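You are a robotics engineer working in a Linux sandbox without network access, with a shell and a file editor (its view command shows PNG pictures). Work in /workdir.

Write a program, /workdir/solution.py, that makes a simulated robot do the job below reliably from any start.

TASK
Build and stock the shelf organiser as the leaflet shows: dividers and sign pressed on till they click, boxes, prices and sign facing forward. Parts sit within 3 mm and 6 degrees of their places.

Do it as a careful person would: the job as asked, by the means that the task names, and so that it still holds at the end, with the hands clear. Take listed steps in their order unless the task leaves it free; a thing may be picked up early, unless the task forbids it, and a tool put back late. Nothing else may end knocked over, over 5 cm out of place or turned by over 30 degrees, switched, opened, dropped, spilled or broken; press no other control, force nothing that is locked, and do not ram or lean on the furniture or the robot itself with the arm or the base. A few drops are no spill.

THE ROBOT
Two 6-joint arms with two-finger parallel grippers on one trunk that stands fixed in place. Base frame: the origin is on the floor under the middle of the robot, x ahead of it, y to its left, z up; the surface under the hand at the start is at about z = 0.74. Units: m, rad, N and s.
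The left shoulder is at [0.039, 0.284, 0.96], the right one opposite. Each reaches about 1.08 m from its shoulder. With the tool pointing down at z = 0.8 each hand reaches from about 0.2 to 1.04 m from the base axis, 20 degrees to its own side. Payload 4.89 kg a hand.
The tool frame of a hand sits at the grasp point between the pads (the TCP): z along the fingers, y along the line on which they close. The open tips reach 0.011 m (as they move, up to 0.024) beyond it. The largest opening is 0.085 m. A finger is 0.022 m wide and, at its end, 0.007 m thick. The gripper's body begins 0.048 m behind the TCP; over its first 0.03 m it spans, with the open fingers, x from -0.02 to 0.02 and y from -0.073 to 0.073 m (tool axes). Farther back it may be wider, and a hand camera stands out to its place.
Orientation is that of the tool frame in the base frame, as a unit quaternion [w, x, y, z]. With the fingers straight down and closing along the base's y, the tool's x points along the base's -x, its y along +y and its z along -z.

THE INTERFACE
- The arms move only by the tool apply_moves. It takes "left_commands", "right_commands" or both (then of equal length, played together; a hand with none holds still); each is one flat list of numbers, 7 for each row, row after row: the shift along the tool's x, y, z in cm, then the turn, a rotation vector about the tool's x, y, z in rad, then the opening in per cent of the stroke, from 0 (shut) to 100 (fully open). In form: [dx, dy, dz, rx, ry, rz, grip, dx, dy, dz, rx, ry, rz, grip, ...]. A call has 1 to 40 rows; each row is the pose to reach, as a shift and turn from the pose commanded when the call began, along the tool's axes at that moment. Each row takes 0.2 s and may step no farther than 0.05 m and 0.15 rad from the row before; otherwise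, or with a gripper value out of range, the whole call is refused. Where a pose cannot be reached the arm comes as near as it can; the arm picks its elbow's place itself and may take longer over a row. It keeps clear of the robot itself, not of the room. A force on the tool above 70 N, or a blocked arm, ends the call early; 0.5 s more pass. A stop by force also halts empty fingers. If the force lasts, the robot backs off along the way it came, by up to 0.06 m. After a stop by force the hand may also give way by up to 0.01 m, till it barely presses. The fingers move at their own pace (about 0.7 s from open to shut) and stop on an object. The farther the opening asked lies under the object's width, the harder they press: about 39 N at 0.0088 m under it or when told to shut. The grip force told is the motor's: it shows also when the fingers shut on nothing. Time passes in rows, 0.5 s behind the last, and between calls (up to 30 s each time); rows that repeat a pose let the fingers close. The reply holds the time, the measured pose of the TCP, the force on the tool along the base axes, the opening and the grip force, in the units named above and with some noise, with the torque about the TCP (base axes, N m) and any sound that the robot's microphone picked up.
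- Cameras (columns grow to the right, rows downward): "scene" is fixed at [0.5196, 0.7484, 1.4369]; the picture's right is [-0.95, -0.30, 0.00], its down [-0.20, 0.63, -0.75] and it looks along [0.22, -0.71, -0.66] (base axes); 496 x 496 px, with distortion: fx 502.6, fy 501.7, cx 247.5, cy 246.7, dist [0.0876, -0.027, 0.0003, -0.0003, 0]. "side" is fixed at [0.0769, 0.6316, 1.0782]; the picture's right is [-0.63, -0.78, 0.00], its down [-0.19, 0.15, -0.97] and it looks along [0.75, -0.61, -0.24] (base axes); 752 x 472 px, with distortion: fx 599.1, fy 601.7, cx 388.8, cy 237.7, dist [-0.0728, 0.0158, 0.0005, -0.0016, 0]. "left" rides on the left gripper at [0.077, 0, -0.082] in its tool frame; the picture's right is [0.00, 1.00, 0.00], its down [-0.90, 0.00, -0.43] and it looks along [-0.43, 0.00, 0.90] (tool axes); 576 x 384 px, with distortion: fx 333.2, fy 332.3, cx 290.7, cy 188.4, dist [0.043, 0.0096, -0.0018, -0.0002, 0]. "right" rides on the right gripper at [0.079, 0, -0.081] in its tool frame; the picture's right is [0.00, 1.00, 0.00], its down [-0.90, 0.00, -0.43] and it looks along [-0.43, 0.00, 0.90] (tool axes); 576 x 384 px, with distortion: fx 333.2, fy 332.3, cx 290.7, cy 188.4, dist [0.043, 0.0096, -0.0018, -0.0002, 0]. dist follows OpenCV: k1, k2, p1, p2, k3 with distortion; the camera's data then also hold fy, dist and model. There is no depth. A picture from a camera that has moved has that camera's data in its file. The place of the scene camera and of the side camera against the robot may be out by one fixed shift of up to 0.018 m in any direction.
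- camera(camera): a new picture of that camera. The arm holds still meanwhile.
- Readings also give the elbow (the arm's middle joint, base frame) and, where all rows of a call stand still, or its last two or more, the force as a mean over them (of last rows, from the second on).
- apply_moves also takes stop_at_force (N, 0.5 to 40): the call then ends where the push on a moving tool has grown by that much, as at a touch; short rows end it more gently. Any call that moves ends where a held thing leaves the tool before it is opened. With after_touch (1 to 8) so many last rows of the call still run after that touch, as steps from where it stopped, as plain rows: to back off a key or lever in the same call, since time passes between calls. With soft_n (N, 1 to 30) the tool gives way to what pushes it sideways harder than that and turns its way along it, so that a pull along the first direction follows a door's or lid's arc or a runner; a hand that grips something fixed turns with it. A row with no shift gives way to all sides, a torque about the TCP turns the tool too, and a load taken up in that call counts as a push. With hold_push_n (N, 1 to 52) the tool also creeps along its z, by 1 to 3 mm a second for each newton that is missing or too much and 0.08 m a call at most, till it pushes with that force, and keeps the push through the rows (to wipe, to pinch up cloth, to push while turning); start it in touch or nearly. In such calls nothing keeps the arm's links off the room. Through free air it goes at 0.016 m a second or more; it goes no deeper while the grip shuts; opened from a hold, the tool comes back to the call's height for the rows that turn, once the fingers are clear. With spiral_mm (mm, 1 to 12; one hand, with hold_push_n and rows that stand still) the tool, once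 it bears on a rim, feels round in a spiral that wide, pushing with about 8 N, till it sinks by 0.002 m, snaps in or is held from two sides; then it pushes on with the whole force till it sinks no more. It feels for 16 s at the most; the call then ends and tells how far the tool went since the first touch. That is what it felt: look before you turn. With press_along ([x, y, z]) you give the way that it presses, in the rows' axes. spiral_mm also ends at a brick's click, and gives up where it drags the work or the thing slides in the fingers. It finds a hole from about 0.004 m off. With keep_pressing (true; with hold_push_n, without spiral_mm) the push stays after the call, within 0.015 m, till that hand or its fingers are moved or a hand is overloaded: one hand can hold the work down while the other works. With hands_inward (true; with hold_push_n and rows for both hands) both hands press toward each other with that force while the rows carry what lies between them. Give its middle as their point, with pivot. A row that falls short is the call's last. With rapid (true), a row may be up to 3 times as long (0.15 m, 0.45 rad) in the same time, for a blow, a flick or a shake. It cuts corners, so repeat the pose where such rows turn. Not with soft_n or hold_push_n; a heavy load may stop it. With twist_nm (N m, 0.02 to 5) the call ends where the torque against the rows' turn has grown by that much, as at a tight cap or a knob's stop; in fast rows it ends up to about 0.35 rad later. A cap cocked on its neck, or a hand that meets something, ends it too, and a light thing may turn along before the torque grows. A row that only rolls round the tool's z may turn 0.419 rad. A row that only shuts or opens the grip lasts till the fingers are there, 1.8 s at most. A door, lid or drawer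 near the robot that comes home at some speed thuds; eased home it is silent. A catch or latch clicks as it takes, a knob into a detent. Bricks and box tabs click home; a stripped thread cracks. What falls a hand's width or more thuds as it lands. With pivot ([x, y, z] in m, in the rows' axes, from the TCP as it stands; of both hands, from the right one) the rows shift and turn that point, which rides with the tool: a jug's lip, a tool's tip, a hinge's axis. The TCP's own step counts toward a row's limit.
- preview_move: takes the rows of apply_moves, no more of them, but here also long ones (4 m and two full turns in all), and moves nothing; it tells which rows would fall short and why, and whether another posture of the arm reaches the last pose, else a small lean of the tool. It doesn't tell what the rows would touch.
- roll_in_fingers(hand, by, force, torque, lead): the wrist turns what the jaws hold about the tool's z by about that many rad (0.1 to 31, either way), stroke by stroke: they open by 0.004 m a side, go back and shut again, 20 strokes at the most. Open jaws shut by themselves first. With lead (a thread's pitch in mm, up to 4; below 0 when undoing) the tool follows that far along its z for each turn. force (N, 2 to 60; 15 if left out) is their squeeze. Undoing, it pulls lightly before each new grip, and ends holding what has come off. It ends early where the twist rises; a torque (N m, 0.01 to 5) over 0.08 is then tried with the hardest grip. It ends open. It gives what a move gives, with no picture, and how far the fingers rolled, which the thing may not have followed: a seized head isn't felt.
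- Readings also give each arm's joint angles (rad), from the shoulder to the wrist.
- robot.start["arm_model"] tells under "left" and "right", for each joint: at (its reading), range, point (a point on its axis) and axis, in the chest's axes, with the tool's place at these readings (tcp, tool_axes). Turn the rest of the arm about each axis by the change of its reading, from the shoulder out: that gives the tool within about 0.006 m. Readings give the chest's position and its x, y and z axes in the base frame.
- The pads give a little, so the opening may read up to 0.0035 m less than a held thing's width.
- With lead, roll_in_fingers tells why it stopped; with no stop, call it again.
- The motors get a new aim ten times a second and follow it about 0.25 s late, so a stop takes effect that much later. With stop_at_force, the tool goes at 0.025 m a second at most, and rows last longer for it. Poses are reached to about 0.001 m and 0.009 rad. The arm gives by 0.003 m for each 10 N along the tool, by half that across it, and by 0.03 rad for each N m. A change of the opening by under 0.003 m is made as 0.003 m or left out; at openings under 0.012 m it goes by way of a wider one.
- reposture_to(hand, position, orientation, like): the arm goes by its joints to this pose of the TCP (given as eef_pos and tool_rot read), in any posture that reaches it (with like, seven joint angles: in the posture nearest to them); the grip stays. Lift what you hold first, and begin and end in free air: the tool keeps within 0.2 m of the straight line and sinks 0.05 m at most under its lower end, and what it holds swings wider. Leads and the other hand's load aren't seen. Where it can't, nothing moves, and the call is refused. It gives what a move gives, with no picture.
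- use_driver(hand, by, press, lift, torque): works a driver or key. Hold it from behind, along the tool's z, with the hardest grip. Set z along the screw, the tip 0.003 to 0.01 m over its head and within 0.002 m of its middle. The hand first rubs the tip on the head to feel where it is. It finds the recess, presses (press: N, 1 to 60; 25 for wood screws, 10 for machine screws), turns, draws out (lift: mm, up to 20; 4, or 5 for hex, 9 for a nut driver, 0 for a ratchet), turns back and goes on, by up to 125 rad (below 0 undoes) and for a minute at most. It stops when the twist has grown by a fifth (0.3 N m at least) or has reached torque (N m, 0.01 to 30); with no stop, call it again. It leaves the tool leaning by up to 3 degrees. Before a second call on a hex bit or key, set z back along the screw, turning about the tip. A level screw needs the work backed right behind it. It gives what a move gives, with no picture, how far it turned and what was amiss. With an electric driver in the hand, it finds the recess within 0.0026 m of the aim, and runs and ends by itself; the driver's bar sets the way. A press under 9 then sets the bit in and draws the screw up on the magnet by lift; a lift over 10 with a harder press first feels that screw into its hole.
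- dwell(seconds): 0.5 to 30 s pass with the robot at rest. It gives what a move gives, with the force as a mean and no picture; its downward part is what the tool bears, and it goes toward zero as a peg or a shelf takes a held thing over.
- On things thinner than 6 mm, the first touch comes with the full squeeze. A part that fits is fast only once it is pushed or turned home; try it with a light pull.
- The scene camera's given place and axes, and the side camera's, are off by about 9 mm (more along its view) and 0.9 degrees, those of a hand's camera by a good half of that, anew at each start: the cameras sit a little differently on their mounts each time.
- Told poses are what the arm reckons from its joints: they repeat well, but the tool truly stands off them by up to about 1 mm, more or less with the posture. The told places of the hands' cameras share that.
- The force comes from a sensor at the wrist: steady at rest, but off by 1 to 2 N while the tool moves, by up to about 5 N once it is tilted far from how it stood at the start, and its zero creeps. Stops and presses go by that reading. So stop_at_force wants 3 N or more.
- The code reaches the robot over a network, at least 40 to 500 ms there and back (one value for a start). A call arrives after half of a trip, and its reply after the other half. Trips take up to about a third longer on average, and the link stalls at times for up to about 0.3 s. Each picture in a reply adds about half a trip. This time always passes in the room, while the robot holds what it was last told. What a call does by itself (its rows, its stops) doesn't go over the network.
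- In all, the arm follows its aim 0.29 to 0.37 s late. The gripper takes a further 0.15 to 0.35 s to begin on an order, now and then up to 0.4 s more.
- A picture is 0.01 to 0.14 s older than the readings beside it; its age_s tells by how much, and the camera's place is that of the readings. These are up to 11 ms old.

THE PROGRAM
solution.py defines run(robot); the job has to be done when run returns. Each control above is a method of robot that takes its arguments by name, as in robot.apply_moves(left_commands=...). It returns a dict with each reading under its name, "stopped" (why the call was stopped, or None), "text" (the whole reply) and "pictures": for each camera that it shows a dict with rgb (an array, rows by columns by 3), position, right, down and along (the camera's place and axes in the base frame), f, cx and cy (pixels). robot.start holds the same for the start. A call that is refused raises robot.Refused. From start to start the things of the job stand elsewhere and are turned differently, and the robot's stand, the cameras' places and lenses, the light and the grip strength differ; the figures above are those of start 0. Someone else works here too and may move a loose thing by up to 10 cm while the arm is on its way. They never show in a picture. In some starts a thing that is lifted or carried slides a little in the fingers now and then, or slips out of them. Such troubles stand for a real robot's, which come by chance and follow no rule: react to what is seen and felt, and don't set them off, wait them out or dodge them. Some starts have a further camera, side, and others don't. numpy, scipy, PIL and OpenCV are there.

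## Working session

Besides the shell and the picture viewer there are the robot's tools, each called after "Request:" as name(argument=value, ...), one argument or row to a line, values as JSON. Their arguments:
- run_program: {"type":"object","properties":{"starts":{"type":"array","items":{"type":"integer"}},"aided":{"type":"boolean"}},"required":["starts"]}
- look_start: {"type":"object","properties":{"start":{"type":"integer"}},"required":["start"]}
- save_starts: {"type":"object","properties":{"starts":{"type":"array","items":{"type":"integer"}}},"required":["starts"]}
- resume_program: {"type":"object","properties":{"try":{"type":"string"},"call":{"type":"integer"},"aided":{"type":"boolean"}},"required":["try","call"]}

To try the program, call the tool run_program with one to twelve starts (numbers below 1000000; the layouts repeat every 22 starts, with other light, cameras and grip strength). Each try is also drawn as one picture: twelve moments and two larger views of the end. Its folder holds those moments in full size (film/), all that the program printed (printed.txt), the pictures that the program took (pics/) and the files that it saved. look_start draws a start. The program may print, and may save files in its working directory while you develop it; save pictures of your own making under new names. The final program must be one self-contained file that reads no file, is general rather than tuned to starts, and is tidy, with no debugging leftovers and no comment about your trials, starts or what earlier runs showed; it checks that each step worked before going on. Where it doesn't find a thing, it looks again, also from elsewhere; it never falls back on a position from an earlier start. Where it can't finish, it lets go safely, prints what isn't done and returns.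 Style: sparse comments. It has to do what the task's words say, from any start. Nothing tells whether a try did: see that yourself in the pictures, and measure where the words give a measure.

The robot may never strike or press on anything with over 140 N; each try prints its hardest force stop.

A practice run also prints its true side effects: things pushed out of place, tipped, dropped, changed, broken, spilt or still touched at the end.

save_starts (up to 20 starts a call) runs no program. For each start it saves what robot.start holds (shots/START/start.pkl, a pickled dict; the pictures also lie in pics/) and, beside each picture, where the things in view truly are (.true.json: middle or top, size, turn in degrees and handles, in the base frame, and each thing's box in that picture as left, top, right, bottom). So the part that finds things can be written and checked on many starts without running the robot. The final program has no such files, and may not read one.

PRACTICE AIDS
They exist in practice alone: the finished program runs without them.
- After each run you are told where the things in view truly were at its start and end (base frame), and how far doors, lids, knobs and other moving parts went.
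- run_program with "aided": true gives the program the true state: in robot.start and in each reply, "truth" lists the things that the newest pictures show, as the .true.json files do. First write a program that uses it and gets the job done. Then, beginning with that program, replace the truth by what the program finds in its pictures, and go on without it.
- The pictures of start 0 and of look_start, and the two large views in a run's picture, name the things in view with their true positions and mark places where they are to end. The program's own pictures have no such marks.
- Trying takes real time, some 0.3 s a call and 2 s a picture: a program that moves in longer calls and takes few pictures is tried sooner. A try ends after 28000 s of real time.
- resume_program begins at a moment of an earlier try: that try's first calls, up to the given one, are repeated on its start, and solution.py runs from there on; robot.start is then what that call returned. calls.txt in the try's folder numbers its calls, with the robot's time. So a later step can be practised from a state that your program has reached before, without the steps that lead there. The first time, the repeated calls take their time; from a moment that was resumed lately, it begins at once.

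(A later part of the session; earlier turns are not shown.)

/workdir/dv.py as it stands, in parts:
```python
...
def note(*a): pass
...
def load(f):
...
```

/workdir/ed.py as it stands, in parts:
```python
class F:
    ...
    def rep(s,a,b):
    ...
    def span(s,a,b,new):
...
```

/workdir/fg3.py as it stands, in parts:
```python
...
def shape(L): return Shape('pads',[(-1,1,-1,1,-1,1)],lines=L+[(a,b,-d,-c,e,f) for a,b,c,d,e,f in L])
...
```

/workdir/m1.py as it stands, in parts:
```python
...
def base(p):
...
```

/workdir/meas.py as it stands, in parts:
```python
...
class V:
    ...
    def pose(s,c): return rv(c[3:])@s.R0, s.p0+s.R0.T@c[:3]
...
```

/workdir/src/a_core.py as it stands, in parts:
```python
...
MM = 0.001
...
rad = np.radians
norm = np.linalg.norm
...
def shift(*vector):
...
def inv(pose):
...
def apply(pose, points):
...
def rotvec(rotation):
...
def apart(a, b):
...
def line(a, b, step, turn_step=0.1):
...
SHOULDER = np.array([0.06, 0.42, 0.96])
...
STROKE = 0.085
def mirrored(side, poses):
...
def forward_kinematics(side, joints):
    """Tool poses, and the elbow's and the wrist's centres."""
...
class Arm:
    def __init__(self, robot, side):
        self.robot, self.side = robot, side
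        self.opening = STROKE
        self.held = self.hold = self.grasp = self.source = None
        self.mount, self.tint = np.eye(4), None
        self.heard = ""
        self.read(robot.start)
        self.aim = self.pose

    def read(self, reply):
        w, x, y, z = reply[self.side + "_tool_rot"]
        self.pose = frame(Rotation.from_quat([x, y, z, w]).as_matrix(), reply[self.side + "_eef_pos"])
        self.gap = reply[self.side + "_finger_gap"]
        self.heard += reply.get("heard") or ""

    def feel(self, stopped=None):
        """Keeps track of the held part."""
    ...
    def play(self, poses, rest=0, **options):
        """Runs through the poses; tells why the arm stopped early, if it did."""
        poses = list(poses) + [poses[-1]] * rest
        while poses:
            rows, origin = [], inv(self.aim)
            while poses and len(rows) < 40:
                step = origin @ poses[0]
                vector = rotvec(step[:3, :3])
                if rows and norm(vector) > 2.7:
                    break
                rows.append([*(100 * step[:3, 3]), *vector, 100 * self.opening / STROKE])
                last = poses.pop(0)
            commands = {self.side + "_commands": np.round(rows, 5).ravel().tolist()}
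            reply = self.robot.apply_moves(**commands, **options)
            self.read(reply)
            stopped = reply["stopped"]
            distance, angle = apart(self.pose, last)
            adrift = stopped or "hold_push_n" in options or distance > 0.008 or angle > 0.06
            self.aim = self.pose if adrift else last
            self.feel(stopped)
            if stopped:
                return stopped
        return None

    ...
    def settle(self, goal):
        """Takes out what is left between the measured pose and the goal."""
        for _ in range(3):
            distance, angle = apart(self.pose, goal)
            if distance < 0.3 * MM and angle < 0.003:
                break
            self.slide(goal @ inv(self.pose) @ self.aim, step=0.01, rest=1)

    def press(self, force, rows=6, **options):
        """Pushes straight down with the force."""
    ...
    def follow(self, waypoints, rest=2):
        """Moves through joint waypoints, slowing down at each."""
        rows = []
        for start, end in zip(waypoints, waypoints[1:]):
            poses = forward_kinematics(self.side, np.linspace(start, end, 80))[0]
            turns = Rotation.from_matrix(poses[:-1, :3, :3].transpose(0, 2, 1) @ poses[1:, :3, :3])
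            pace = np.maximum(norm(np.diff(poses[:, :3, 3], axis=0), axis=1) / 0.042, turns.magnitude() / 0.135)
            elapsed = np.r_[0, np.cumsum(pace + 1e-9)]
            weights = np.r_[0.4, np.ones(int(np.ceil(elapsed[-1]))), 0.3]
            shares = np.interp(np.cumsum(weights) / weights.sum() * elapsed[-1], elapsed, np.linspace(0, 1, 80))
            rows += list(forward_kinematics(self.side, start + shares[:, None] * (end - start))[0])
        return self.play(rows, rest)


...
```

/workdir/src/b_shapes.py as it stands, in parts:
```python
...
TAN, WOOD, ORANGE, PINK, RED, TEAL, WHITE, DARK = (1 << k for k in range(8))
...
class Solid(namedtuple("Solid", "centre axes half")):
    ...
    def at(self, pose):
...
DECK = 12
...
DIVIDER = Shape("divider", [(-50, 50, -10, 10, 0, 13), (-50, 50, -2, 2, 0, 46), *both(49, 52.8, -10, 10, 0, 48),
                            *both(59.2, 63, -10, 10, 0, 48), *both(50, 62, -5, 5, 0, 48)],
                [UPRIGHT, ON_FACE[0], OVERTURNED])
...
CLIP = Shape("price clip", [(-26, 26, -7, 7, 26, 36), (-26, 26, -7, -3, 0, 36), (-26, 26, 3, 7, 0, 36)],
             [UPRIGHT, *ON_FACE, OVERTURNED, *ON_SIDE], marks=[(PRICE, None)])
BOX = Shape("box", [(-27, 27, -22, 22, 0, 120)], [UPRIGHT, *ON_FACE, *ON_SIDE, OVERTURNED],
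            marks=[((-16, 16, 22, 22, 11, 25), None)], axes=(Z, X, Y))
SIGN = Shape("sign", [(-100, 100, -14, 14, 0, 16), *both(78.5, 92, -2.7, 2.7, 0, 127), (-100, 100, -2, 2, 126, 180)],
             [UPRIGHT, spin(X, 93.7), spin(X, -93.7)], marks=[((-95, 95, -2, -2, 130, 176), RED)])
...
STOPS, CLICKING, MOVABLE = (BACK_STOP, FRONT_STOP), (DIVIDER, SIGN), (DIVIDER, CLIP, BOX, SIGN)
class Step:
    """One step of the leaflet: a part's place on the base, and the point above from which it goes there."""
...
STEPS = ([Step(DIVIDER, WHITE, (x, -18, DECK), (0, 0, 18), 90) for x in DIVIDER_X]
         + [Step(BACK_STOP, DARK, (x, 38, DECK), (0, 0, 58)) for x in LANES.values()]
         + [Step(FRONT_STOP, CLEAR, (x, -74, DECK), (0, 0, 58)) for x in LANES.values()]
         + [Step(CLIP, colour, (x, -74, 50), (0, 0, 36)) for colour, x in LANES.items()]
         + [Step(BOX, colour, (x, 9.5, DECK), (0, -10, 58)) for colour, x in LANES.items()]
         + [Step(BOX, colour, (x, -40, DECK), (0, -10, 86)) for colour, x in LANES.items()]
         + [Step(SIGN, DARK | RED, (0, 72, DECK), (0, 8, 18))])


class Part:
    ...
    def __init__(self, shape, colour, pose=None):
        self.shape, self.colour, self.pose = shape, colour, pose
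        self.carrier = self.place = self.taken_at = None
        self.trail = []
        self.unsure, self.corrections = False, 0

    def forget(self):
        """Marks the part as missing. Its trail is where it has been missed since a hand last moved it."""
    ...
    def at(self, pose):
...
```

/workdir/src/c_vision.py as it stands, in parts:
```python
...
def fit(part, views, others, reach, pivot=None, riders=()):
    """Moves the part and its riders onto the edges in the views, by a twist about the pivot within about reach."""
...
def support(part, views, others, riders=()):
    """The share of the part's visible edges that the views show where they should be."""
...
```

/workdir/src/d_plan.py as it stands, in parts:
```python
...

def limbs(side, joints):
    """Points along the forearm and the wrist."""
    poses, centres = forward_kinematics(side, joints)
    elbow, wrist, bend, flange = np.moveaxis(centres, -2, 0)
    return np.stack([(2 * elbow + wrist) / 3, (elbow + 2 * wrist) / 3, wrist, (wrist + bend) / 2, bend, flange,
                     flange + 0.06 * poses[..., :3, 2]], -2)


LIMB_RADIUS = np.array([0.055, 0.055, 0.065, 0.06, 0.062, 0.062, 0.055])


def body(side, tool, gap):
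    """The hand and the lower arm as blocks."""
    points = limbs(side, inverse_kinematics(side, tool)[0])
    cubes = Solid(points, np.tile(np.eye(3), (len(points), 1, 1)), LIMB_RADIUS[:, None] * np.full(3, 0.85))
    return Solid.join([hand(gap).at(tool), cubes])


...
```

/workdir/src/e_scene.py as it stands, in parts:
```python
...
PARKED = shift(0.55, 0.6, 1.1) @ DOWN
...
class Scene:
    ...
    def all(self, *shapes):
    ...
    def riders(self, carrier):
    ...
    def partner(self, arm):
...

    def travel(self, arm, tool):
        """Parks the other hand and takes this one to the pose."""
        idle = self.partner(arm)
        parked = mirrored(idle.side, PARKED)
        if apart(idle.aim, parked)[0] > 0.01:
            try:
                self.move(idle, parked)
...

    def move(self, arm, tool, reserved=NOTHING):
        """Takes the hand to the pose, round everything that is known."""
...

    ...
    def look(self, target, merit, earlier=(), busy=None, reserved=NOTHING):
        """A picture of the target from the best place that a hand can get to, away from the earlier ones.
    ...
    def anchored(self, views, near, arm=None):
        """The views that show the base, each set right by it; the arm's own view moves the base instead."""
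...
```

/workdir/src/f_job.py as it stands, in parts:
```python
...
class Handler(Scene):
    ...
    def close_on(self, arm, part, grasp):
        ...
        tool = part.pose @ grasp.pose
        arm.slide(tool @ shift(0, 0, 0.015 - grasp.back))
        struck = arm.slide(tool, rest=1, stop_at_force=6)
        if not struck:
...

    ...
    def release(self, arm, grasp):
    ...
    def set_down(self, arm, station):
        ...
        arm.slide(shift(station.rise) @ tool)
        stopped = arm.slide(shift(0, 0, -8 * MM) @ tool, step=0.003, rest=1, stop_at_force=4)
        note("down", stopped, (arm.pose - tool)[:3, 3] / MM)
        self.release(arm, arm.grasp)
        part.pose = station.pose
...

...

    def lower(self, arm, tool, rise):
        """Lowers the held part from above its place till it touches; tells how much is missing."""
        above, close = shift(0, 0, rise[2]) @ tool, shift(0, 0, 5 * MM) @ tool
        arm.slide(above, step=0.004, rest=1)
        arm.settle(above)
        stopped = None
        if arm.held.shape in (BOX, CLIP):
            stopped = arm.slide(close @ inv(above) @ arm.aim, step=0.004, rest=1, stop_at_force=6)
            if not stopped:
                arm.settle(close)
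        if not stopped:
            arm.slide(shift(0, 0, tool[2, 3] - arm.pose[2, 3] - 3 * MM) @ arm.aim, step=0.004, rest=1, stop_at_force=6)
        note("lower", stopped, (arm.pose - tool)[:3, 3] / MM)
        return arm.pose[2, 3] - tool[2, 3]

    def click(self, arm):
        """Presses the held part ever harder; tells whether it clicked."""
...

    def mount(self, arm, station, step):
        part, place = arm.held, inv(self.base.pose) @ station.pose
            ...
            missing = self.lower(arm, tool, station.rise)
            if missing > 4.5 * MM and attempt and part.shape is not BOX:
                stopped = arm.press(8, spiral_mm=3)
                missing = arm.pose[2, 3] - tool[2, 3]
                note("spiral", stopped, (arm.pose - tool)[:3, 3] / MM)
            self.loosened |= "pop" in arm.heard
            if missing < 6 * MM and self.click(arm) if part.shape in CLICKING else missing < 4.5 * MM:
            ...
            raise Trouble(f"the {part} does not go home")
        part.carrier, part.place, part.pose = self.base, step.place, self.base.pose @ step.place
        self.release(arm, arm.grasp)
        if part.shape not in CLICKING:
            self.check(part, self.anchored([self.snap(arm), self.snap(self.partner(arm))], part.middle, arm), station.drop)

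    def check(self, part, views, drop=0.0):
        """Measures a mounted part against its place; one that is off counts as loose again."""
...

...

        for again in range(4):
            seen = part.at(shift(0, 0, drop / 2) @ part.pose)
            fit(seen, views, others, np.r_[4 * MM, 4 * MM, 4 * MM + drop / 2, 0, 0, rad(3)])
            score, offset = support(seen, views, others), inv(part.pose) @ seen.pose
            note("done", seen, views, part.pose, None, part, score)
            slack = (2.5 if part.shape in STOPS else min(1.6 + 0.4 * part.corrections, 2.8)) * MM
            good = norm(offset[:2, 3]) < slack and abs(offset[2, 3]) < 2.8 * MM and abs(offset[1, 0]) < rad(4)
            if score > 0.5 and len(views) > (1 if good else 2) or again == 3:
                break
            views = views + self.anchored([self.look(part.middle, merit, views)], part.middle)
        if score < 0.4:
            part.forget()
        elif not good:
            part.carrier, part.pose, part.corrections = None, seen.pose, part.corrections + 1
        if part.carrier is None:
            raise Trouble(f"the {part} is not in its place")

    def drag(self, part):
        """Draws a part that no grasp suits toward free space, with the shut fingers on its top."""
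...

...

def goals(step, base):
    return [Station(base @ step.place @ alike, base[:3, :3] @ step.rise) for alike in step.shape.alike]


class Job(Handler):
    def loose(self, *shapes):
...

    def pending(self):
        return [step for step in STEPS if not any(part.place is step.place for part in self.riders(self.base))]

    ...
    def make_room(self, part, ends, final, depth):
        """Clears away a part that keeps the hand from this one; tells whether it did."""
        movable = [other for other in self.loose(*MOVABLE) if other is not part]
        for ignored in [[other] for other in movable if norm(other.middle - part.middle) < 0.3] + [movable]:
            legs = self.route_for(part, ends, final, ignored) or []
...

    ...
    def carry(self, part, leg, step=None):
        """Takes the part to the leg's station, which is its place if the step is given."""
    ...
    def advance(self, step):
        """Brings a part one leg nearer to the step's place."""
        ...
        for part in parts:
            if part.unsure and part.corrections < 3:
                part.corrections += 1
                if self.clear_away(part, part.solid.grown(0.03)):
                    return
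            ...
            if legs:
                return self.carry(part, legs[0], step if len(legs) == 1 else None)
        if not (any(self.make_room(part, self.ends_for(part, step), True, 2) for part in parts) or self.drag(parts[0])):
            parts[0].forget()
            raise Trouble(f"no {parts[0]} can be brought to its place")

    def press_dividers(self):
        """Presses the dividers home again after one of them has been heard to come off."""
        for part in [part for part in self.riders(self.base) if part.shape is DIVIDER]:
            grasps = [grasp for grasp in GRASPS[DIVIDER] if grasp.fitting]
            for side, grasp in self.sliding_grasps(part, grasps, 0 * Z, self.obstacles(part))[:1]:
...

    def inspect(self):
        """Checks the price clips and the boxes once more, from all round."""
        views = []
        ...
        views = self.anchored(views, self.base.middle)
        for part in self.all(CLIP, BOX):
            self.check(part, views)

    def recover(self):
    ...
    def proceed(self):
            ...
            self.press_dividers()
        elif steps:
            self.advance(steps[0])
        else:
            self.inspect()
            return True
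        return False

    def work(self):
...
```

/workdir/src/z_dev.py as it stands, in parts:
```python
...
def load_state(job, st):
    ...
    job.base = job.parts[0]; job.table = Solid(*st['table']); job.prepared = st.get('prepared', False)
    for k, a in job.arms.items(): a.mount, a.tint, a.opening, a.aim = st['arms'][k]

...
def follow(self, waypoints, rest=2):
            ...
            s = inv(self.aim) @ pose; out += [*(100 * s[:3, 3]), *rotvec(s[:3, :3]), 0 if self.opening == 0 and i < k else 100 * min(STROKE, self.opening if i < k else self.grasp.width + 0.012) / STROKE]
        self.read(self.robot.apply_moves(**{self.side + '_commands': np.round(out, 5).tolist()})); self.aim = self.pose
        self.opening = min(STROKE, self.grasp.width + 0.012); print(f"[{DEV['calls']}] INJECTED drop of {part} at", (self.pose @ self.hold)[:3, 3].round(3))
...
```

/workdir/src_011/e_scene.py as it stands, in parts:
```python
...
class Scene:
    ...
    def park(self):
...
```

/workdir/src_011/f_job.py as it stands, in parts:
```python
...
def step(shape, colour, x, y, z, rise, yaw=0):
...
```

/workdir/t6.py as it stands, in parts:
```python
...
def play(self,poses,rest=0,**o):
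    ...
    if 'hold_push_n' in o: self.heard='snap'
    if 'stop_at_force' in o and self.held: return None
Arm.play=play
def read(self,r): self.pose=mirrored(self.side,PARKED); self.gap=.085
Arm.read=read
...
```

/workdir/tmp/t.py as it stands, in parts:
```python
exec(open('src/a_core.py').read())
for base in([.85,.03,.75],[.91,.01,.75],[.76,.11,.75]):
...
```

```bash
cd /workdir; cp -r src src_016; python3 - <<'E'
from ed import F
import re
with F('src/a_core.py') as f:
    f.rep('''        self.heard = ""
        self.read(robot.start)
        self.aim = self.pose
''','''        self.heard, self.hindered = "", False
        self.read(robot.start)
''')
    f.rep('''        self.heard += reply.get("heard") or ""
''','''        self.heard += reply.get("heard") or ""
        self.hindered |= "meet the other arm" in reply["text"]
''')
    f.rep('''            rows, origin = [], inv(self.aim)
''','''            rows, origin = [], inv(self.pose)
            poses[:1] = line(self.pose, poses[0], 0.048, 0.145)
''')
    f.rep('''                step = origin @ poses[0]
                vector = rotvec(step[:3, :3])
                if rows and norm(vector) > 2.7:
                    break
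                rows.append([*(100 * step[:3, 3]), *vector, 100 * self.opening / STROKE])
                last = poses.pop(0)
''','''                step = origin @ poses.pop(0)
                vector = rotvec(step[:3, :3])
                rows.append([*(100 * step[:3, 3]), *vector, 100 * self.opening / STROKE])
                if norm(vector) > 2.6:
                    break
''')
    f.span('''            stopped = reply["stopped"]
''','''        return None

    def slide''','''            self.feel(reply["stopped"])
            if reply["stopped"]:
                return reply["stopped"]
''')
    f.rep('''            self.slide(goal @ inv(self.pose) @ self.aim, step=0.01, rest=1)''','''            self.slide(goal, step=0.01, rest=1)''')
    f.rep('''        """Moves through joint waypoints, slowing down at each."""
        rows = []
        for start, end in zip(waypoints, waypoints[1:]):
''','''        """Moves through joint waypoints, slowing down at each; the last stretch starts from a fresh reading."""
        stretches = []
        for start, end in zip(waypoints, waypoints[1:]):
''')
    f.rep('''            rows += list(forward_kinematics(self.side, start + shares[:, None] * (end - start))[0])
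        return self.play(rows, rest)
''','''            stretches.append(list(forward_kinematics(self.side, start + shares[:, None] * (end - start))[0]))
        return len(stretches) > 1 and self.play(sum(stretches[:-1], [])) or self.play(stretches[-1], rest)
''')
with F('src/d_plan.py') as f:
    f.span('''def limbs(side, joints):''','''def body(side''','''def limbs(side, joints):
    """Points along the upper arm, the forearm and the wrist."""
    poses, centres = forward_kinematics(side, joints)
    elbow, wrist, bend, flange = np.moveaxis(centres, -2, 0)
    shoulder, inward = mirrored(side, shift(SHOULDER))[:3, 3], bend - wrist
    return np.stack([(shoulder + 2 * elbow) / 3 + inward, elbow + inward, elbow, (2 * elbow + wrist) / 3,
                     (elbow + 2 * wrist) / 3, wrist, (wrist + bend) / 2, bend, flange,
                     flange + 0.06 * poses[..., :3, 2]], -2)


LIMB_RADIUS = np.array([0.085, 0.085, 0.085, 0.065, 0.06, 0.065, 0.06, 0.062, 0.062, 0.055])


''')
    f.rep('"""The hand and the lower arm as blocks."""','"""The hand and the arm as blocks."""')
for n in ('a_core','e_scene','f_job','z_dev'):
    s=open(f'src/{n}.py').read()
    s=s.replace('close @ inv(above) @ arm.aim','close').replace('; self.aim = self.pose','')
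    s=s.replace('a.mount, a.tint, a.opening, a.aim = st[\'arms\'][k]','a.mount, a.tint, a.opening = st[\'arms\'][k][:3]')
    s=re.sub(r'\.aim\b','.pose',s); open(f'src/{n}.py','w').write(s)
E
sed -n '/^class Arm/,/^CAMERA/p' src/a_core.py; cat ed.py; cat t6.py
```

```text
class Arm:
    def __init__(self, robot, side):
        self.robot, self.side = robot, side
        self.opening = STROKE
        self.held = self.hold = self.grasp = self.source = None
        self.mount, self.tint = np.eye(4), None
        self.heard, self.hindered = "", False
        self.read(robot.start)

    def read(self, reply):
        w, x, y, z = reply[self.side + "_tool_rot"]
        self.pose = frame(Rotation.from_quat([x, y, z, w]).as_matrix(), reply[self.side + "_eef_pos"])
        self.gap = reply[self.side + "_finger_gap"]
        self.heard += reply.get("heard") or ""
        self.hindered |= "meet the other arm" in reply["text"]

    def feel(self, stopped=None):
        """Keeps track of the held part."""
        if self.held:
            self.held.pose = self.pose @ self.hold
            if "left the tool" in (stopped or "") or self.gap < self.grasp.width - 3 * MM:
                part, self.held = self.held, None
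                part.forget()
                raise Trouble(f"the {part} slipped out of the fingers")

    @property
    def joints(self):
        return inverse_kinematics(self.side, self.pose)[0]

    def play(self, poses, rest=0, **options):
        """Runs through the poses; tells why the arm stopped early, if it did."""
        poses = list(poses) + [poses[-1]] * rest
        while poses:
            rows, origin = [], inv(self.pose)
            poses[:1] = line(self.pose, poses[0], 0.048, 0.145)
            while poses and len(rows) < 40:
                step = origin @ poses.pop(0)
                vector = rotvec(step[:3, :3])
                rows.append([*(100 * step[:3, 3]), *vector, 100 * self.opening / STROKE])
                if norm(vector) > 2.6:
                    break
            commands = {self.side + "_commands": np.round(rows, 5).ravel().tolist()}
            reply = self.robot.apply_moves(**commands, **options)
            self.read(reply)
            self.feel(reply["stopped"])
            if reply["stopped"]:
                return reply["stopped"]
        return None

    def slide(self, goal, step=0.02, rest=0, **options):
        return self.play(line(self.pose, goal, step), rest, **options)

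    def grip(self, opening):
        self.opening = float(np.clip(opening, 0, STROKE))
        self.play([self.pose], rest=1)

    def settle(self, goal):
        """Takes out what is left between the measured pose and the goal."""
        for _ in range(3):
            distance, angle = apart(self.pose, goal)
            if distance < 0.3 * MM and angle < 0.003:
                break
            self.slide(goal, step=0.01, rest=1)

    def press(self, force, rows=6, **options):
        """Pushes straight down with the force."""
        return self.play([self.pose] * rows, hold_push_n=force, press_along=(-self.pose[2, :3]).tolist(), **options)

    def follow(self, waypoints, rest=2):
        """Moves through joint waypoints, slowing down at each; the last stretch starts from a fresh reading."""
        stretches = []
        for start, end in zip(waypoints, waypoints[1:]):
            poses = forward_kinematics(self.side, np.linspace(start, end, 80))[0]
            turns = Rotation.from_matrix(poses[:-1, :3, :3].transpose(0, 2, 1) @ poses[1:, :3, :3])
            pace = np.maximum(norm(np.diff(poses[:, :3, 3], axis=0), axis=1) / 0.042, turns.magnitude() / 0.135)
            elapsed = np.r_[0, np.cumsum(pace + 1e-9)]
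            weights = np.r_[0.4, np.ones(int(np.ceil(elapsed[-1]))), 0.3]
            shares = np.interp(np.cumsum(weights) / weights.sum() * elapsed[-1], elapsed, np.linspace(0, 1, 80))
            stretches.append(list(forward_kinematics(self.side, start + shares[:, None] * (end - start))[0]))
        return len(stretches) > 1 and self.play(sum(stretches[:-1], [])) or self.play(stretches[-1], rest)


CAMERA = frame(np.array([[0, 1, 0], [-0.9026, 0, -0.4305], [-0.4305, 0, 0.9026]]).T, (0.078, 0, -0.0815))
class F:
    def __init__(s,p): s.p='/workdir/'+p; s.t=open(s.p).read()
    def rep(s,a,b):
        assert s.t.count(a)==1,(s.t.count(a),a); s.t=s.t.replace(a,b); return s
    def span(s,a,b,new):
        i=s.t.index(a); j=len(s.t) if b is None else s.t.index(b,i+1); s.t=s.t[:i]+new+s.t[j:]; return s
    def __enter__(s): return s
    def __exit__(s,e,*a):
        if e is None: open(s.p,'w').write(s.t)
"""kinematic dry run of the planning on surveyed layouts"""
from dv import *
import dv,os,traceback
G=vars(dv)
LOG=[]
def nt(tag,*a):
    if tag=='leg': LOG.append(a[0].shape.name[:2]+':'+a[1][0].side[0]+f"{np.degrees(np.arccos(min(1,-(a[1][0].station.pose@a[1][0].grasp.pose)[2,2]))):.0f}")
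    if tag=='pull': LOG.append(f'PULL{a[0].round()[:2]}{a[1]}')
    if tag=='difficulty': LOG.append(f'D{a[0].max():.1f}/{a[0].sum():.0f}')
G['note']=nt
G['print']=lambda m:LOG.append('!'+m[4:30])
def play(self,poses,rest=0,**o):
    self.aim=self.pose=poses[-1]; self.gap=self.opening if self.opening>0 else self.want; self.rows=getattr(self,'rows',0)+len(poses)+rest+3.5
    if self.held: self.held.pose=self.pose@self.hold
    if 'hold_push_n' in o: self.heard='snap'
    if 'stop_at_force' in o and self.held: return None
Arm.play=play
def read(self,r): self.pose=mirrored(self.side,PARKED); self.gap=.085
Arm.read=read
_c=Handler.close_on
def close_on(self,arm,part,grasp):
    arm.want=grasp.width; _c(self,arm,part,grasp._replace(width=grasp.width+(.004 if part.shape is BOX else 0)) if 0 else grasp)
Handler.close_on=close_on
_g=Arm.grip
def grip(self,o):
    _g(self,o)
    if hasattr(self,'want') and abs(o-self.want+.004)<1e-6: self.gap=self.want
Arm.grip=grip
Scene.snap=lambda self,arm:types.SimpleNamespace(camera=arm.pose@CAMERA,arm=arm,told=np.eye(4))
Handler.confirm=lambda *a:True
Handler.inspect_hold=lambda *a:1
Scene.anchor=lambda self,*a:self.base.pose
Handler.check=lambda *a:True
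def _find(self,p): LOG.append('find'); self.put(p,p.trail[-1])
Scene.find=_find
_sv=Handler.side_view
def sv(self,arm,tools):
    v=_sv(self,arm,tools)
    if v is None: LOG.append('(nosv)')
    else:
        s=v.camera[:3,3]-arm.held.middle; c=abs(s@arm.pose[:3,1])/norm(s)
        if c<.4: LOG.append(f'(sv{c:.1f})')
    return v
Handler.side_view=sv
def job_for(s):
    job=Job(types.SimpleNamespace(start=None,Refused=KeyError))
    if os.path.exists(f'tmp/survey{s}.pkl'):
        st=pickle.load(open(f'tmp/survey{s}.pkl','rb')); job.parts=[Part(SH[n],CLEAR if n=='front stop' else c,p) for n,c,p,_ in st['parts']]; job.table=Solid(*st['table'])
    else:
        cal,P,tb=pickle.load(open(f'tmp/parts{s}.pkl','rb')); job.parts=[Part(SH[n],c,p) for n,c,p in P]; job.table=Solid(*tb)
        if s==10: job.parts.pop(1)
        rack=job.all(RACK)[0]; k=1 if rack.pose[1,0]<0 else -1
        for sl in SLOTS: job.parts.append(Part(BACK_STOP,DARK,rack.pose@sl) if sl[0,3]*k>0 else Part(FRONT_STOP,CLEAR,rack.pose@sl))
    rack=job.all(RACK)[0]
    for p in job.all(*STOPS): p.carrier,p.place=rack,inv(rack.pose)@p.pose
    job.base=job.parts[0]; return job
if __name__=='__main__':
  for s in eval(sys.argv[1]):
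    job=job_for(s); LOG.clear(); t0=time.time()
    try: job.work(); job.withdraw()
    except Exception: LOG.insert(0,'FAIL '+traceback.format_exc()[-400:])
    __builtins__.print(s,f'cpu {time.time()-t0:.0f} sim {sum(a.rows for a in job.arms.values())*.2:.0f}',' '.join(LOG)[:600])
```

```bash
cd /workdir; python3 - <<'E'
from ed import F
import pickle
print('text' in pickle.load(open('shots/0/start.pkl','rb')))
with F('src/b_shapes.py') as f:
    f.rep('''        self.unsure, self.corrections = False, 0
''','''        self.unsure, self.turnings, self.slack = False, 0, 1.8 * MM
''')
    f.rep('''         + [Step(SIGN, DARK | RED, (0, 72, DECK), (0, 8, 18))])
''','''         + [Step(SIGN, DARK | RED, (0, 72, DECK), (0, 8, 18))])
TOLERANCE = 2.7 * MM
''')
    f.rep('''    @property
    def middle(self):
        return apply(self.pose, self.shape.centre)
''','''    def sits_at(self, pose, slack):
        offset = inv(pose) @ self.pose
        high = (6 if self.shape in STOPS else 2.8) * MM
        return norm(offset[:2, 3]) < slack and abs(offset[2, 3]) < high and apart(pose, self.pose)[1] < rad(4)

    @property
    def middle(self):
        return apply(self.pose, self.shape.centre)
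''')
with F('src/e_scene.py') as f:
    f.span('''    def travel(self, arm, tool):''','''    def move(self''','''    def park(self, arm):
        parked = mirrored(arm.side, PARKED)
        if apart(arm.pose, parked)[0] > 0.02:
            self.move(arm, parked)

    def travel(self, arm, tool):
        """Parks the other hand and takes this one to the pose."""
        try:
            self.park(self.partner(arm))
        except Blocked:
            self.park(arm)
            self.park(self.partner(arm))
        self.move(arm, tool)

''')
with F('src/f_job.py') as f:
    f.span('''    def lower(self''','''    def click(self''','''    def lower(self, arm, tool, rise):
        """Lowers the held part from above its place till it touches; tells how much is missing."""
        above, close = shift(0, 0, rise[2]) @ tool, shift(0, 0, 5 * MM) @ tool
        arm.hindered = touched = False
        arm.slide(above, step=0.004, rest=1)
        arm.settle(above)
        if arm.held.shape in (BOX, CLIP):
            touched = arm.slide(close, step=0.004, rest=1, stop_at_force=6)
            if not touched:
                arm.settle(close)
        if not touched:
            arm.slide(shift(0, 0, tool[2, 3] - arm.pose[2, 3] - 3 * MM) @ arm.pose, step=0.004, rest=1, stop_at_force=6)
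        note("lower", arm.hindered, (arm.pose - tool)[:3, 3] / MM)
        return arm.pose[2, 3] - tool[2, 3]

''')
    f.rep('''            if missing > 4.5 * MM and attempt and part.shape is not BOX:
                stopped = arm.press(8, spiral_mm=3)
                missing = arm.pose[2, 3] - tool[2, 3]
                note("spiral", stopped, (arm.pose - tool)[:3, 3] / MM)
''','''            if arm.hindered:
                self.park(self.partner(arm))
                missing = self.lower(arm, tool, station.rise)
            if missing > 4.5 * MM and attempt and part.shape is not BOX:
                arm.press(8, spiral_mm=3)
                missing = arm.pose[2, 3] - tool[2, 3]
                note("spiral", (arm.pose - tool)[:3, 3] / MM)
''')
    f.rep('''        stopped = arm.slide(shift(0, 0, -8 * MM) @ tool, step=0.003, rest=1, stop_at_force=4)
        note("down", stopped, (arm.pose - tool)[:3, 3] / MM)
''','''        arm.slide(shift(0, 0, -8 * MM) @ tool, step=0.003, rest=1, stop_at_force=4)
        note("down", (arm.pose - tool)[:3, 3] / MM)
''')
    f.rep('''        stopped = arm.slide(shift(vector) @ arm.pose, step=0.008, rest=1)
        note("pulled", stopped, (arm.pose - start)[:3, 3] / MM)
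''','''        arm.slide(shift(vector) @ arm.pose, step=0.008, rest=1)
        note("pulled", (arm.pose - start)[:3, 3] / MM)
''')
    f.rep('''        arm.slide(tool @ shift(0, 0, 0.015 - grasp.back))
''','''        arm.slide(tool @ shift(0, 0, 0.015 - grasp.back), rest=1)
''')
    f.span('''        for again in range(4):
            seen = part.at(shift''','''    def drag(self''','''        for again in range(4):
            seen = part.at(shift(0, 0, drop / 2) @ part.pose)
            fit(seen, views, others, np.r_[4 * MM, 4 * MM, 4 * MM + drop / 2, 0, 0, rad(3)])
            score = support(seen, views, others)
            note("done", seen, views, part.pose, None, part, score)
            good = seen.sits_at(part.pose, TOLERANCE if part.shape in STOPS else part.slack)
            if score > 0.5 and len(views) > (1 if good else 2) or again == 3:
                break
            views = views + self.anchored([self.look(part.middle, merit, views)], part.middle)
        if score < 0.4:
            part.forget()
        elif not good:
            part.carrier, part.pose, part.slack = None, seen.pose, min(part.slack + 0.3 * MM, TOLERANCE)
        if part.carrier is None:
            print(f"the {part} is not in its place; trying again")

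''')
    f.rep('''        part.carrier, part.place, part.pose = self.base, step.place, self.base.pose @ step.place
        self.release(arm, arm.grasp)
''','''        self.enter(part, step)
        self.release(arm, arm.grasp)
''')
    f.rep('''    def mount(self, arm, station, step):''','''    def enter(self, part, step):
        part.carrier, part.place, part.pose = self.base, step.place, self.base.pose @ step.place

    def mount(self, arm, station, step):''')
    f.rep('''        movable = [other for other in self.loose(*MOVABLE) if other is not part]
''','''        movable = [other for other in self.loose(*MOVABLE) + self.stock(BOX) * (part.shape is CLIP) if other is not part]
''')
    f.rep('''    def pending(self):''','''    def stock(self, *shapes):
        return [part for part in self.riders(self.base) if part.shape in shapes]

    def pending(self):''')
    f.rep('''            if part.unsure and part.corrections < 3:
                part.corrections += 1
''','''            if part.unsure and part.turnings < 3:
                part.turnings += 1
''')
    f.rep('''                return self.carry(part, legs[0], step if len(legs) == 1 else None)
''','''                return self.carry(part, legs[0], step if len(legs) == 1 else None)
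            if part.shape not in CLICKING and any(part.sits_at(end.pose, TOLERANCE) for end in goals(step, self.base.pose)):
                part.slack = TOLERANCE
                return self.enter(part, step)
''')
    f.rep('''        for part in [part for part in self.riders(self.base) if part.shape is DIVIDER]:
''','''        for part in self.stock(DIVIDER):
''')
    f.rep('''        for part in self.all(CLIP, BOX):
            self.check(part, views)
''','''        for part in self.stock(CLIP, BOX):
            self.check(part, views)
            if part.carrier:
                part.slack = TOLERANCE
''')
    f.rep('''"""Checks the price clips and the boxes once more, from all round."""''','''"""Checks the mounted price clips and boxes once more, from all round."""''')
    f.rep('''        elif steps:
            self.advance(steps[0])
        else:
            self.inspect()
            return True
        return False
''','''        elif not steps or steps[0] in ROUNDS and any(part.slack < TOLERANCE for part in self.stock(CLIP, BOX)):
            self.inspect()
            return not steps and not self.pending()
        else:
            self.advance(steps[0])
        return False
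''')
    f.rep('''def goals(step, base):''','''# Steps that begin a new round of stocking, before which the earlier ones are inspected.
ROUNDS = STEPS[13::3]


def goals(step, base):''')
with F('t6.py') as f:
    f.rep("self.aim=self.pose=poses[-1]","self.pose=poses[-1]")
E
grep -n corrections src/*.py; python3 build.py; cat dv.py | head -30; (timeout 560 python3 t6.py '[0,1,2,3,4,5,6,7]' > tmp/o1 2>&1 & timeout 560 python3 t6.py '[8,9,10,11,12,13,14,15,16]' > tmp/o2 2>&1; wait); cut -c1-330 tmp/o1 tmp/o2
```

```text
True
import glob,pickle,time,sys,types
for f in sorted(glob.glob('src/[a-y]_*.py')): exec(compile(open(f).read(),f,'exec'))
def note(*a): pass
from mont import mont
from lay import truth
def load(f):
    arms={s:types.SimpleNamespace(side=s,mount=np.eye(4),tint=None) for s in('left','right')}; out=[]
    for v in pickle.load(open(f,'rb')):
        a=arms[v['side']]; a.pose=v['tool']; a.gap=v['gap']; p=dict(v['pic']); p['rgb']=cv2.imdecode(p['png'],1)
        w=View(a,p); w.tag=v['tag']; out.append(w)
    return arms,out
def draw(v,parts,sc=1.5,others=None):
    im=cv2.resize(np.uint8(v.image.clip(0,255)[...,::-1]),None,fx=sc,fy=sc,interpolation=cv2.INTER_CUBIC)
    for p in parts:
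        o=Outline(p,v,solid_of(parts) if others is None else others)
        for u in o.pixels: cv2.circle(im,tuple(np.round((u+.5)*sc-.5).astype(int)),1 if sc>2 else 0,(0,255,0),-1)
    return im
PAL={TAN:(120,170,200),WOOD:(20,80,130),ORANGE:(0,140,255),PINK:(200,130,255),RED:(0,0,255),TEAL:(160,160,0),WHITE:(255,255,255),DARK:(60,0,0)}
def classes(v):
    im=np.full(v.image.shape,110,np.uint8)
    for k,c in PAL.items(): im[v.colours&k>0]=c
    im[v.uncovered(Solid.of([]))==0]//=2
    return im
def yaw(T): return np.degrees(np.arctan2(T[1,0],T[0,0]))
def desc(T,shape): return f"{apply(T,shape.centre).round(4)} yaw {yaw(T):.1f} up {T[2,:3].round(2)}"
SH={s.name:s for s in(BASE,DIVIDER,BACK_STOP,FRONT_STOP,CLIP,BOX,SIGN,RACK,LEAFLET)}
def scene(s):
    arms,V=load(f'runs/009_start{s}/views.pkl'); cal,P,tb=pickle.load(open(f'tmp/parts{s}.pkl','rb'))
    for k,a in arms.items(): a.mount,a.tint=cal[k]
    return arms,V,[Part(SH[n],c,p) for n,c,p in P],Solid(*tb)
0 cpu 31 sim 1222 D30.0/188 PULL[-180. -160.]['orange box', 'orange price clip'] bo:r0 pr:r0 find D30.0/35 PULL[-0. 60.][] find D0.8/3 di:l0 di:r60 di:r15 di:l60 di:l15 di:l0 di:l60 di:l0 di:l60 di:l0 ba:l15 ba:l0 ba:l0 fr:r15 fr:l15 fr:l0 bo:r0 pr:r15 pr:r0 pr:r0 pr:r0 bo:r0 bo:r0 bo:r0 bo:l55 bo:r15 bo:r0 bo:r0 si:r40 si:r0
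1 cpu 25 sim 1050 D1.2/3 di:l0 di:l60 di:l0 di:l60 di:l0 di:l0 di:l60 di:l15 ba:l0 ba:l0 ba:l0 fr:l0 fr:l0 fr:l0 pr:r0 pr:r0 pr:r0 pr:l0 bo:l45 bo:r15 bo:l15 bo:r0 si:r45 bo:r45 bo:r15 si:r0 si:l0
2 cpu 26 sim 1118 D2.3/6 di:l30 di:l60 di:l0 di:l60 di:l0 di:l60 di:l0 di:l60 di:l15 ba:l0 ba:l15 ba:l30 fr:l0 fr:l0 fr:l0 pr:r45 pr:l15 pr:l0 pr:r0 bo:r30 bo:r15 bo:r15 bo:r30 bo:r0 bo:r15 bo:r0 si:r40 si:l45
3 cpu 31 sim 1094 D2.1/5 di:l60 di:l60 di:l0 di:l60 di:l0 di:l0 di:l15 di:l60 di:l0 ba:l0 ba:l15 ba:l30 fr:l0 fr:l0 fr:l0 pr:r15 pr:r30 pr:l0 pr:r0 bo:l15 bo:r30 bo:r15 bo:l0 bo:r15 bo:r0 si:r40 si:l30
4 cpu 23 sim 1077 D30.0/42 PULL[-60.  80.][] find D1.3/4 di:l60 di:l0 di:l0 di:l60 di:l45 di:l0 di:l0 di:l60 di:l0 ba:l15 ba:l0 ba:l0 fr:l0 fr:l0 fr:l30 pr:r15 pr:l15 pr:r15 bo:r0 pr:l15 bo:l30 bo:l0 bo:l15 bo:r0 bo:l15 bo:r30 bo:r0 si:r45
5 cpu 35 sim 1127 D30.0/33 PULL[-40.  -0.][] find D0.8/2 di:l15 di:l0 di:l60 di:l0 di:l60 di:l0 di:l15 di:l60 di:l0 ba:l15 ba:l0 ba:l0 fr:l0 fr:l0 fr:l0 pr:l0 pr:l15 pr:r15 bo:r15 bo:l15 bo:l45 bo:r0 bo:r0 bo:l15 si:r30 bo:r30 bo:l0 bo:r15 si:r15
6 cpu 20 sim 1017 D30.0/126 PULL[-120.   20.][] find D0.2/1 di:l60 di:l0 di:l0 di:l15 di:l60 di:l0 di:l60 di:l15 ba:l0 ba:l0 ba:l0 fr:l0 fr:l0 fr:l15 pr:r15 pr:r0 pr:r15 bo:r0 bo:r0 bo:r15 bo:r0 si:r40 bo:r30 bo:r0 bo:l15 si:r15
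7 cpu 35 sim 1087 D1.3/3 di:l60 di:l60 di:l15 di:l60 di:l0 di:l60 di:l0 di:l0 ba:l0 ba:l0 ba:l15 fr:l0 fr:l0 fr:l0 pr:l0 pr:r0 pr:r15 pr:r0 bo:l30 bo:l15 bo:r30 bo:r15 bo:r15 bo:r0 si:r40 si:l30
8 cpu 27 sim 1117 D30.0/100 PULL[-140.   20.][] find D0.6/2 di:l0 di:l60 di:l60 di:l15 di:l60 di:l0 di:l0 di:l60 di:l0 ba:l15 ba:l0 ba:l0 fr:l0 fr:l0 fr:l0 pr:r15 pr:r15 pr:l0 bo:r0 pr:r15 bo:r15 bo:r0 bo:r0 bo:r15 bo:r0 si:r40 bo:r45 bo:r0 si:r15
9 cpu 34 sim 1085 D30.0/128 PULL[-120.   40.]['orange box'] bo:r0 find D2.2/4 di:l60 di:l0 di:l60 di:l60 di:l0 di:l60 di:l15 di:l0 di:r30 ba:l0 ba:l0 ba:r15 fr:l0 fr:l15 fr:r30 pr:r15 pr:r15 pr:r0 pr:r0 bo:r0 bo:r0 bo:r0 bo:r0 bo:r0 bo:r0 si:r40 si:r0
10 cpu 23 sim 1192 D1.3/3 di:l15 di:l60 di:l0 di:l60 di:l0 di:l0 di:l60 di:l0 di:l15 di:l60 di:l15 ba:l0 ba:l15 ba:l15 fr:l0 fr:l0 fr:l0 pr:r15 pr:r15 pr:r15 pr:r15 pr:r0 bo:r30 bo:l45 bo:r15 bo:r30 bo:l15 bo:r15 bo:r0 si:r0 si:l30
11 cpu 42 sim 1106 D30.0/34 PULL[-60. -20.][] find D0.8/2 di:l60 di:l15 di:l60 di:l0 di:l60 di:l0 di:l60 di:l0 ba:l0 ba:l0 ba:l15 fr:l0 fr:l0 fr:l0 pr:l0 pr:r0 bo:r0 bo:l0 pr:r0 bo:r30 bo:l0 bo:l15 bo:r30 si:r30 bo:r45 bo:r15 bo:r0 si:r45
12 cpu 17 sim 983 D1.0/4 di:l60 di:l0 di:l60 di:l0 di:l60 di:l15 di:l60 di:l15 ba:l15 ba:r15 ba:r15 fr:l0 fr:l0 fr:l0 pr:r0 pr:r0 pr:r0 bo:r30 bo:r15 bo:r0 bo:r15 bo:r30 bo:r0 bo:r0 si:r45
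13 cpu 18 sim 1205 D30.0/189 PULL[-80.  60.]['teal box', 'orange box', 'divider'] bo:r0 bo:l0 di:l0 find D1.7/7 di:l60 di:l15 di:l0 di:l60 di:l60 di:l15 di:l60 di:l15 di:l0 di:l0 ba:l15 ba:l0 ba:l0 fr:l30 fr:l15 fr:l0 pr:r15 pr:r15 pr:r30 pr:r0 pr:l15 bo:r0 bo:r0 bo:l0 bo:r15 bo:r0 bo:r15 bo:r30 si:r40 si:r0
14 cpu 22 sim 1059 D30.0/187 PULL[-160.   20.]['teal box'] bo:l0 find D0.8/2 di:l15 di:l15 di:l60 di:l0 di:l60 di:l0 di:l60 di:l0 ba:l15 ba:l0 ba:l0 fr:l0 fr:l0 fr:l0 pr:r15 pr:r30 pr:l15 bo:r0 si:r40 pr:r15 bo:r30 bo:r0 bo:r0 bo:r30 bo:r0 bo:r0 si:r0
15 cpu 25 sim 1133 D30.0/38 PULL[-40. -20.][] find D1.7/4 bo:l45 di:l60 di:l0 di:l30 di:l60 di:l0 di:l60 di:l15 di:l60 di:l0 di:l0 ba:l0 ba:l15 ba:l15 fr:l30 fr:l0 fr:l30 pr:r15 pr:r30 pr:l0 pr:r15 pr:l45 bo:l0 bo:r15 bo:r0 bo:r30 bo:r15 bo:r0 si:r45
16 cpu 18 sim 1131 D30.0/66 PULL[-20. -20.][] find D1.6/6 di:l15 di:l60 di:l0 di:l60 di:l0 di:l60 di:l0 ba:l0 ba:l0 ba:l0 fr:l30 fr:l15 fr:l15 pr:r30 pr:r15 pr:l15 pr:r0 pr:l15 bo:r15 bo:r15 bo:l0 si:r40 bo:r55 bo:r15 bo:r0 bo:l15 bo:l30 si:r15
```

```bash
cd /workdir; python3 build.py
```

```text
(no output)
```

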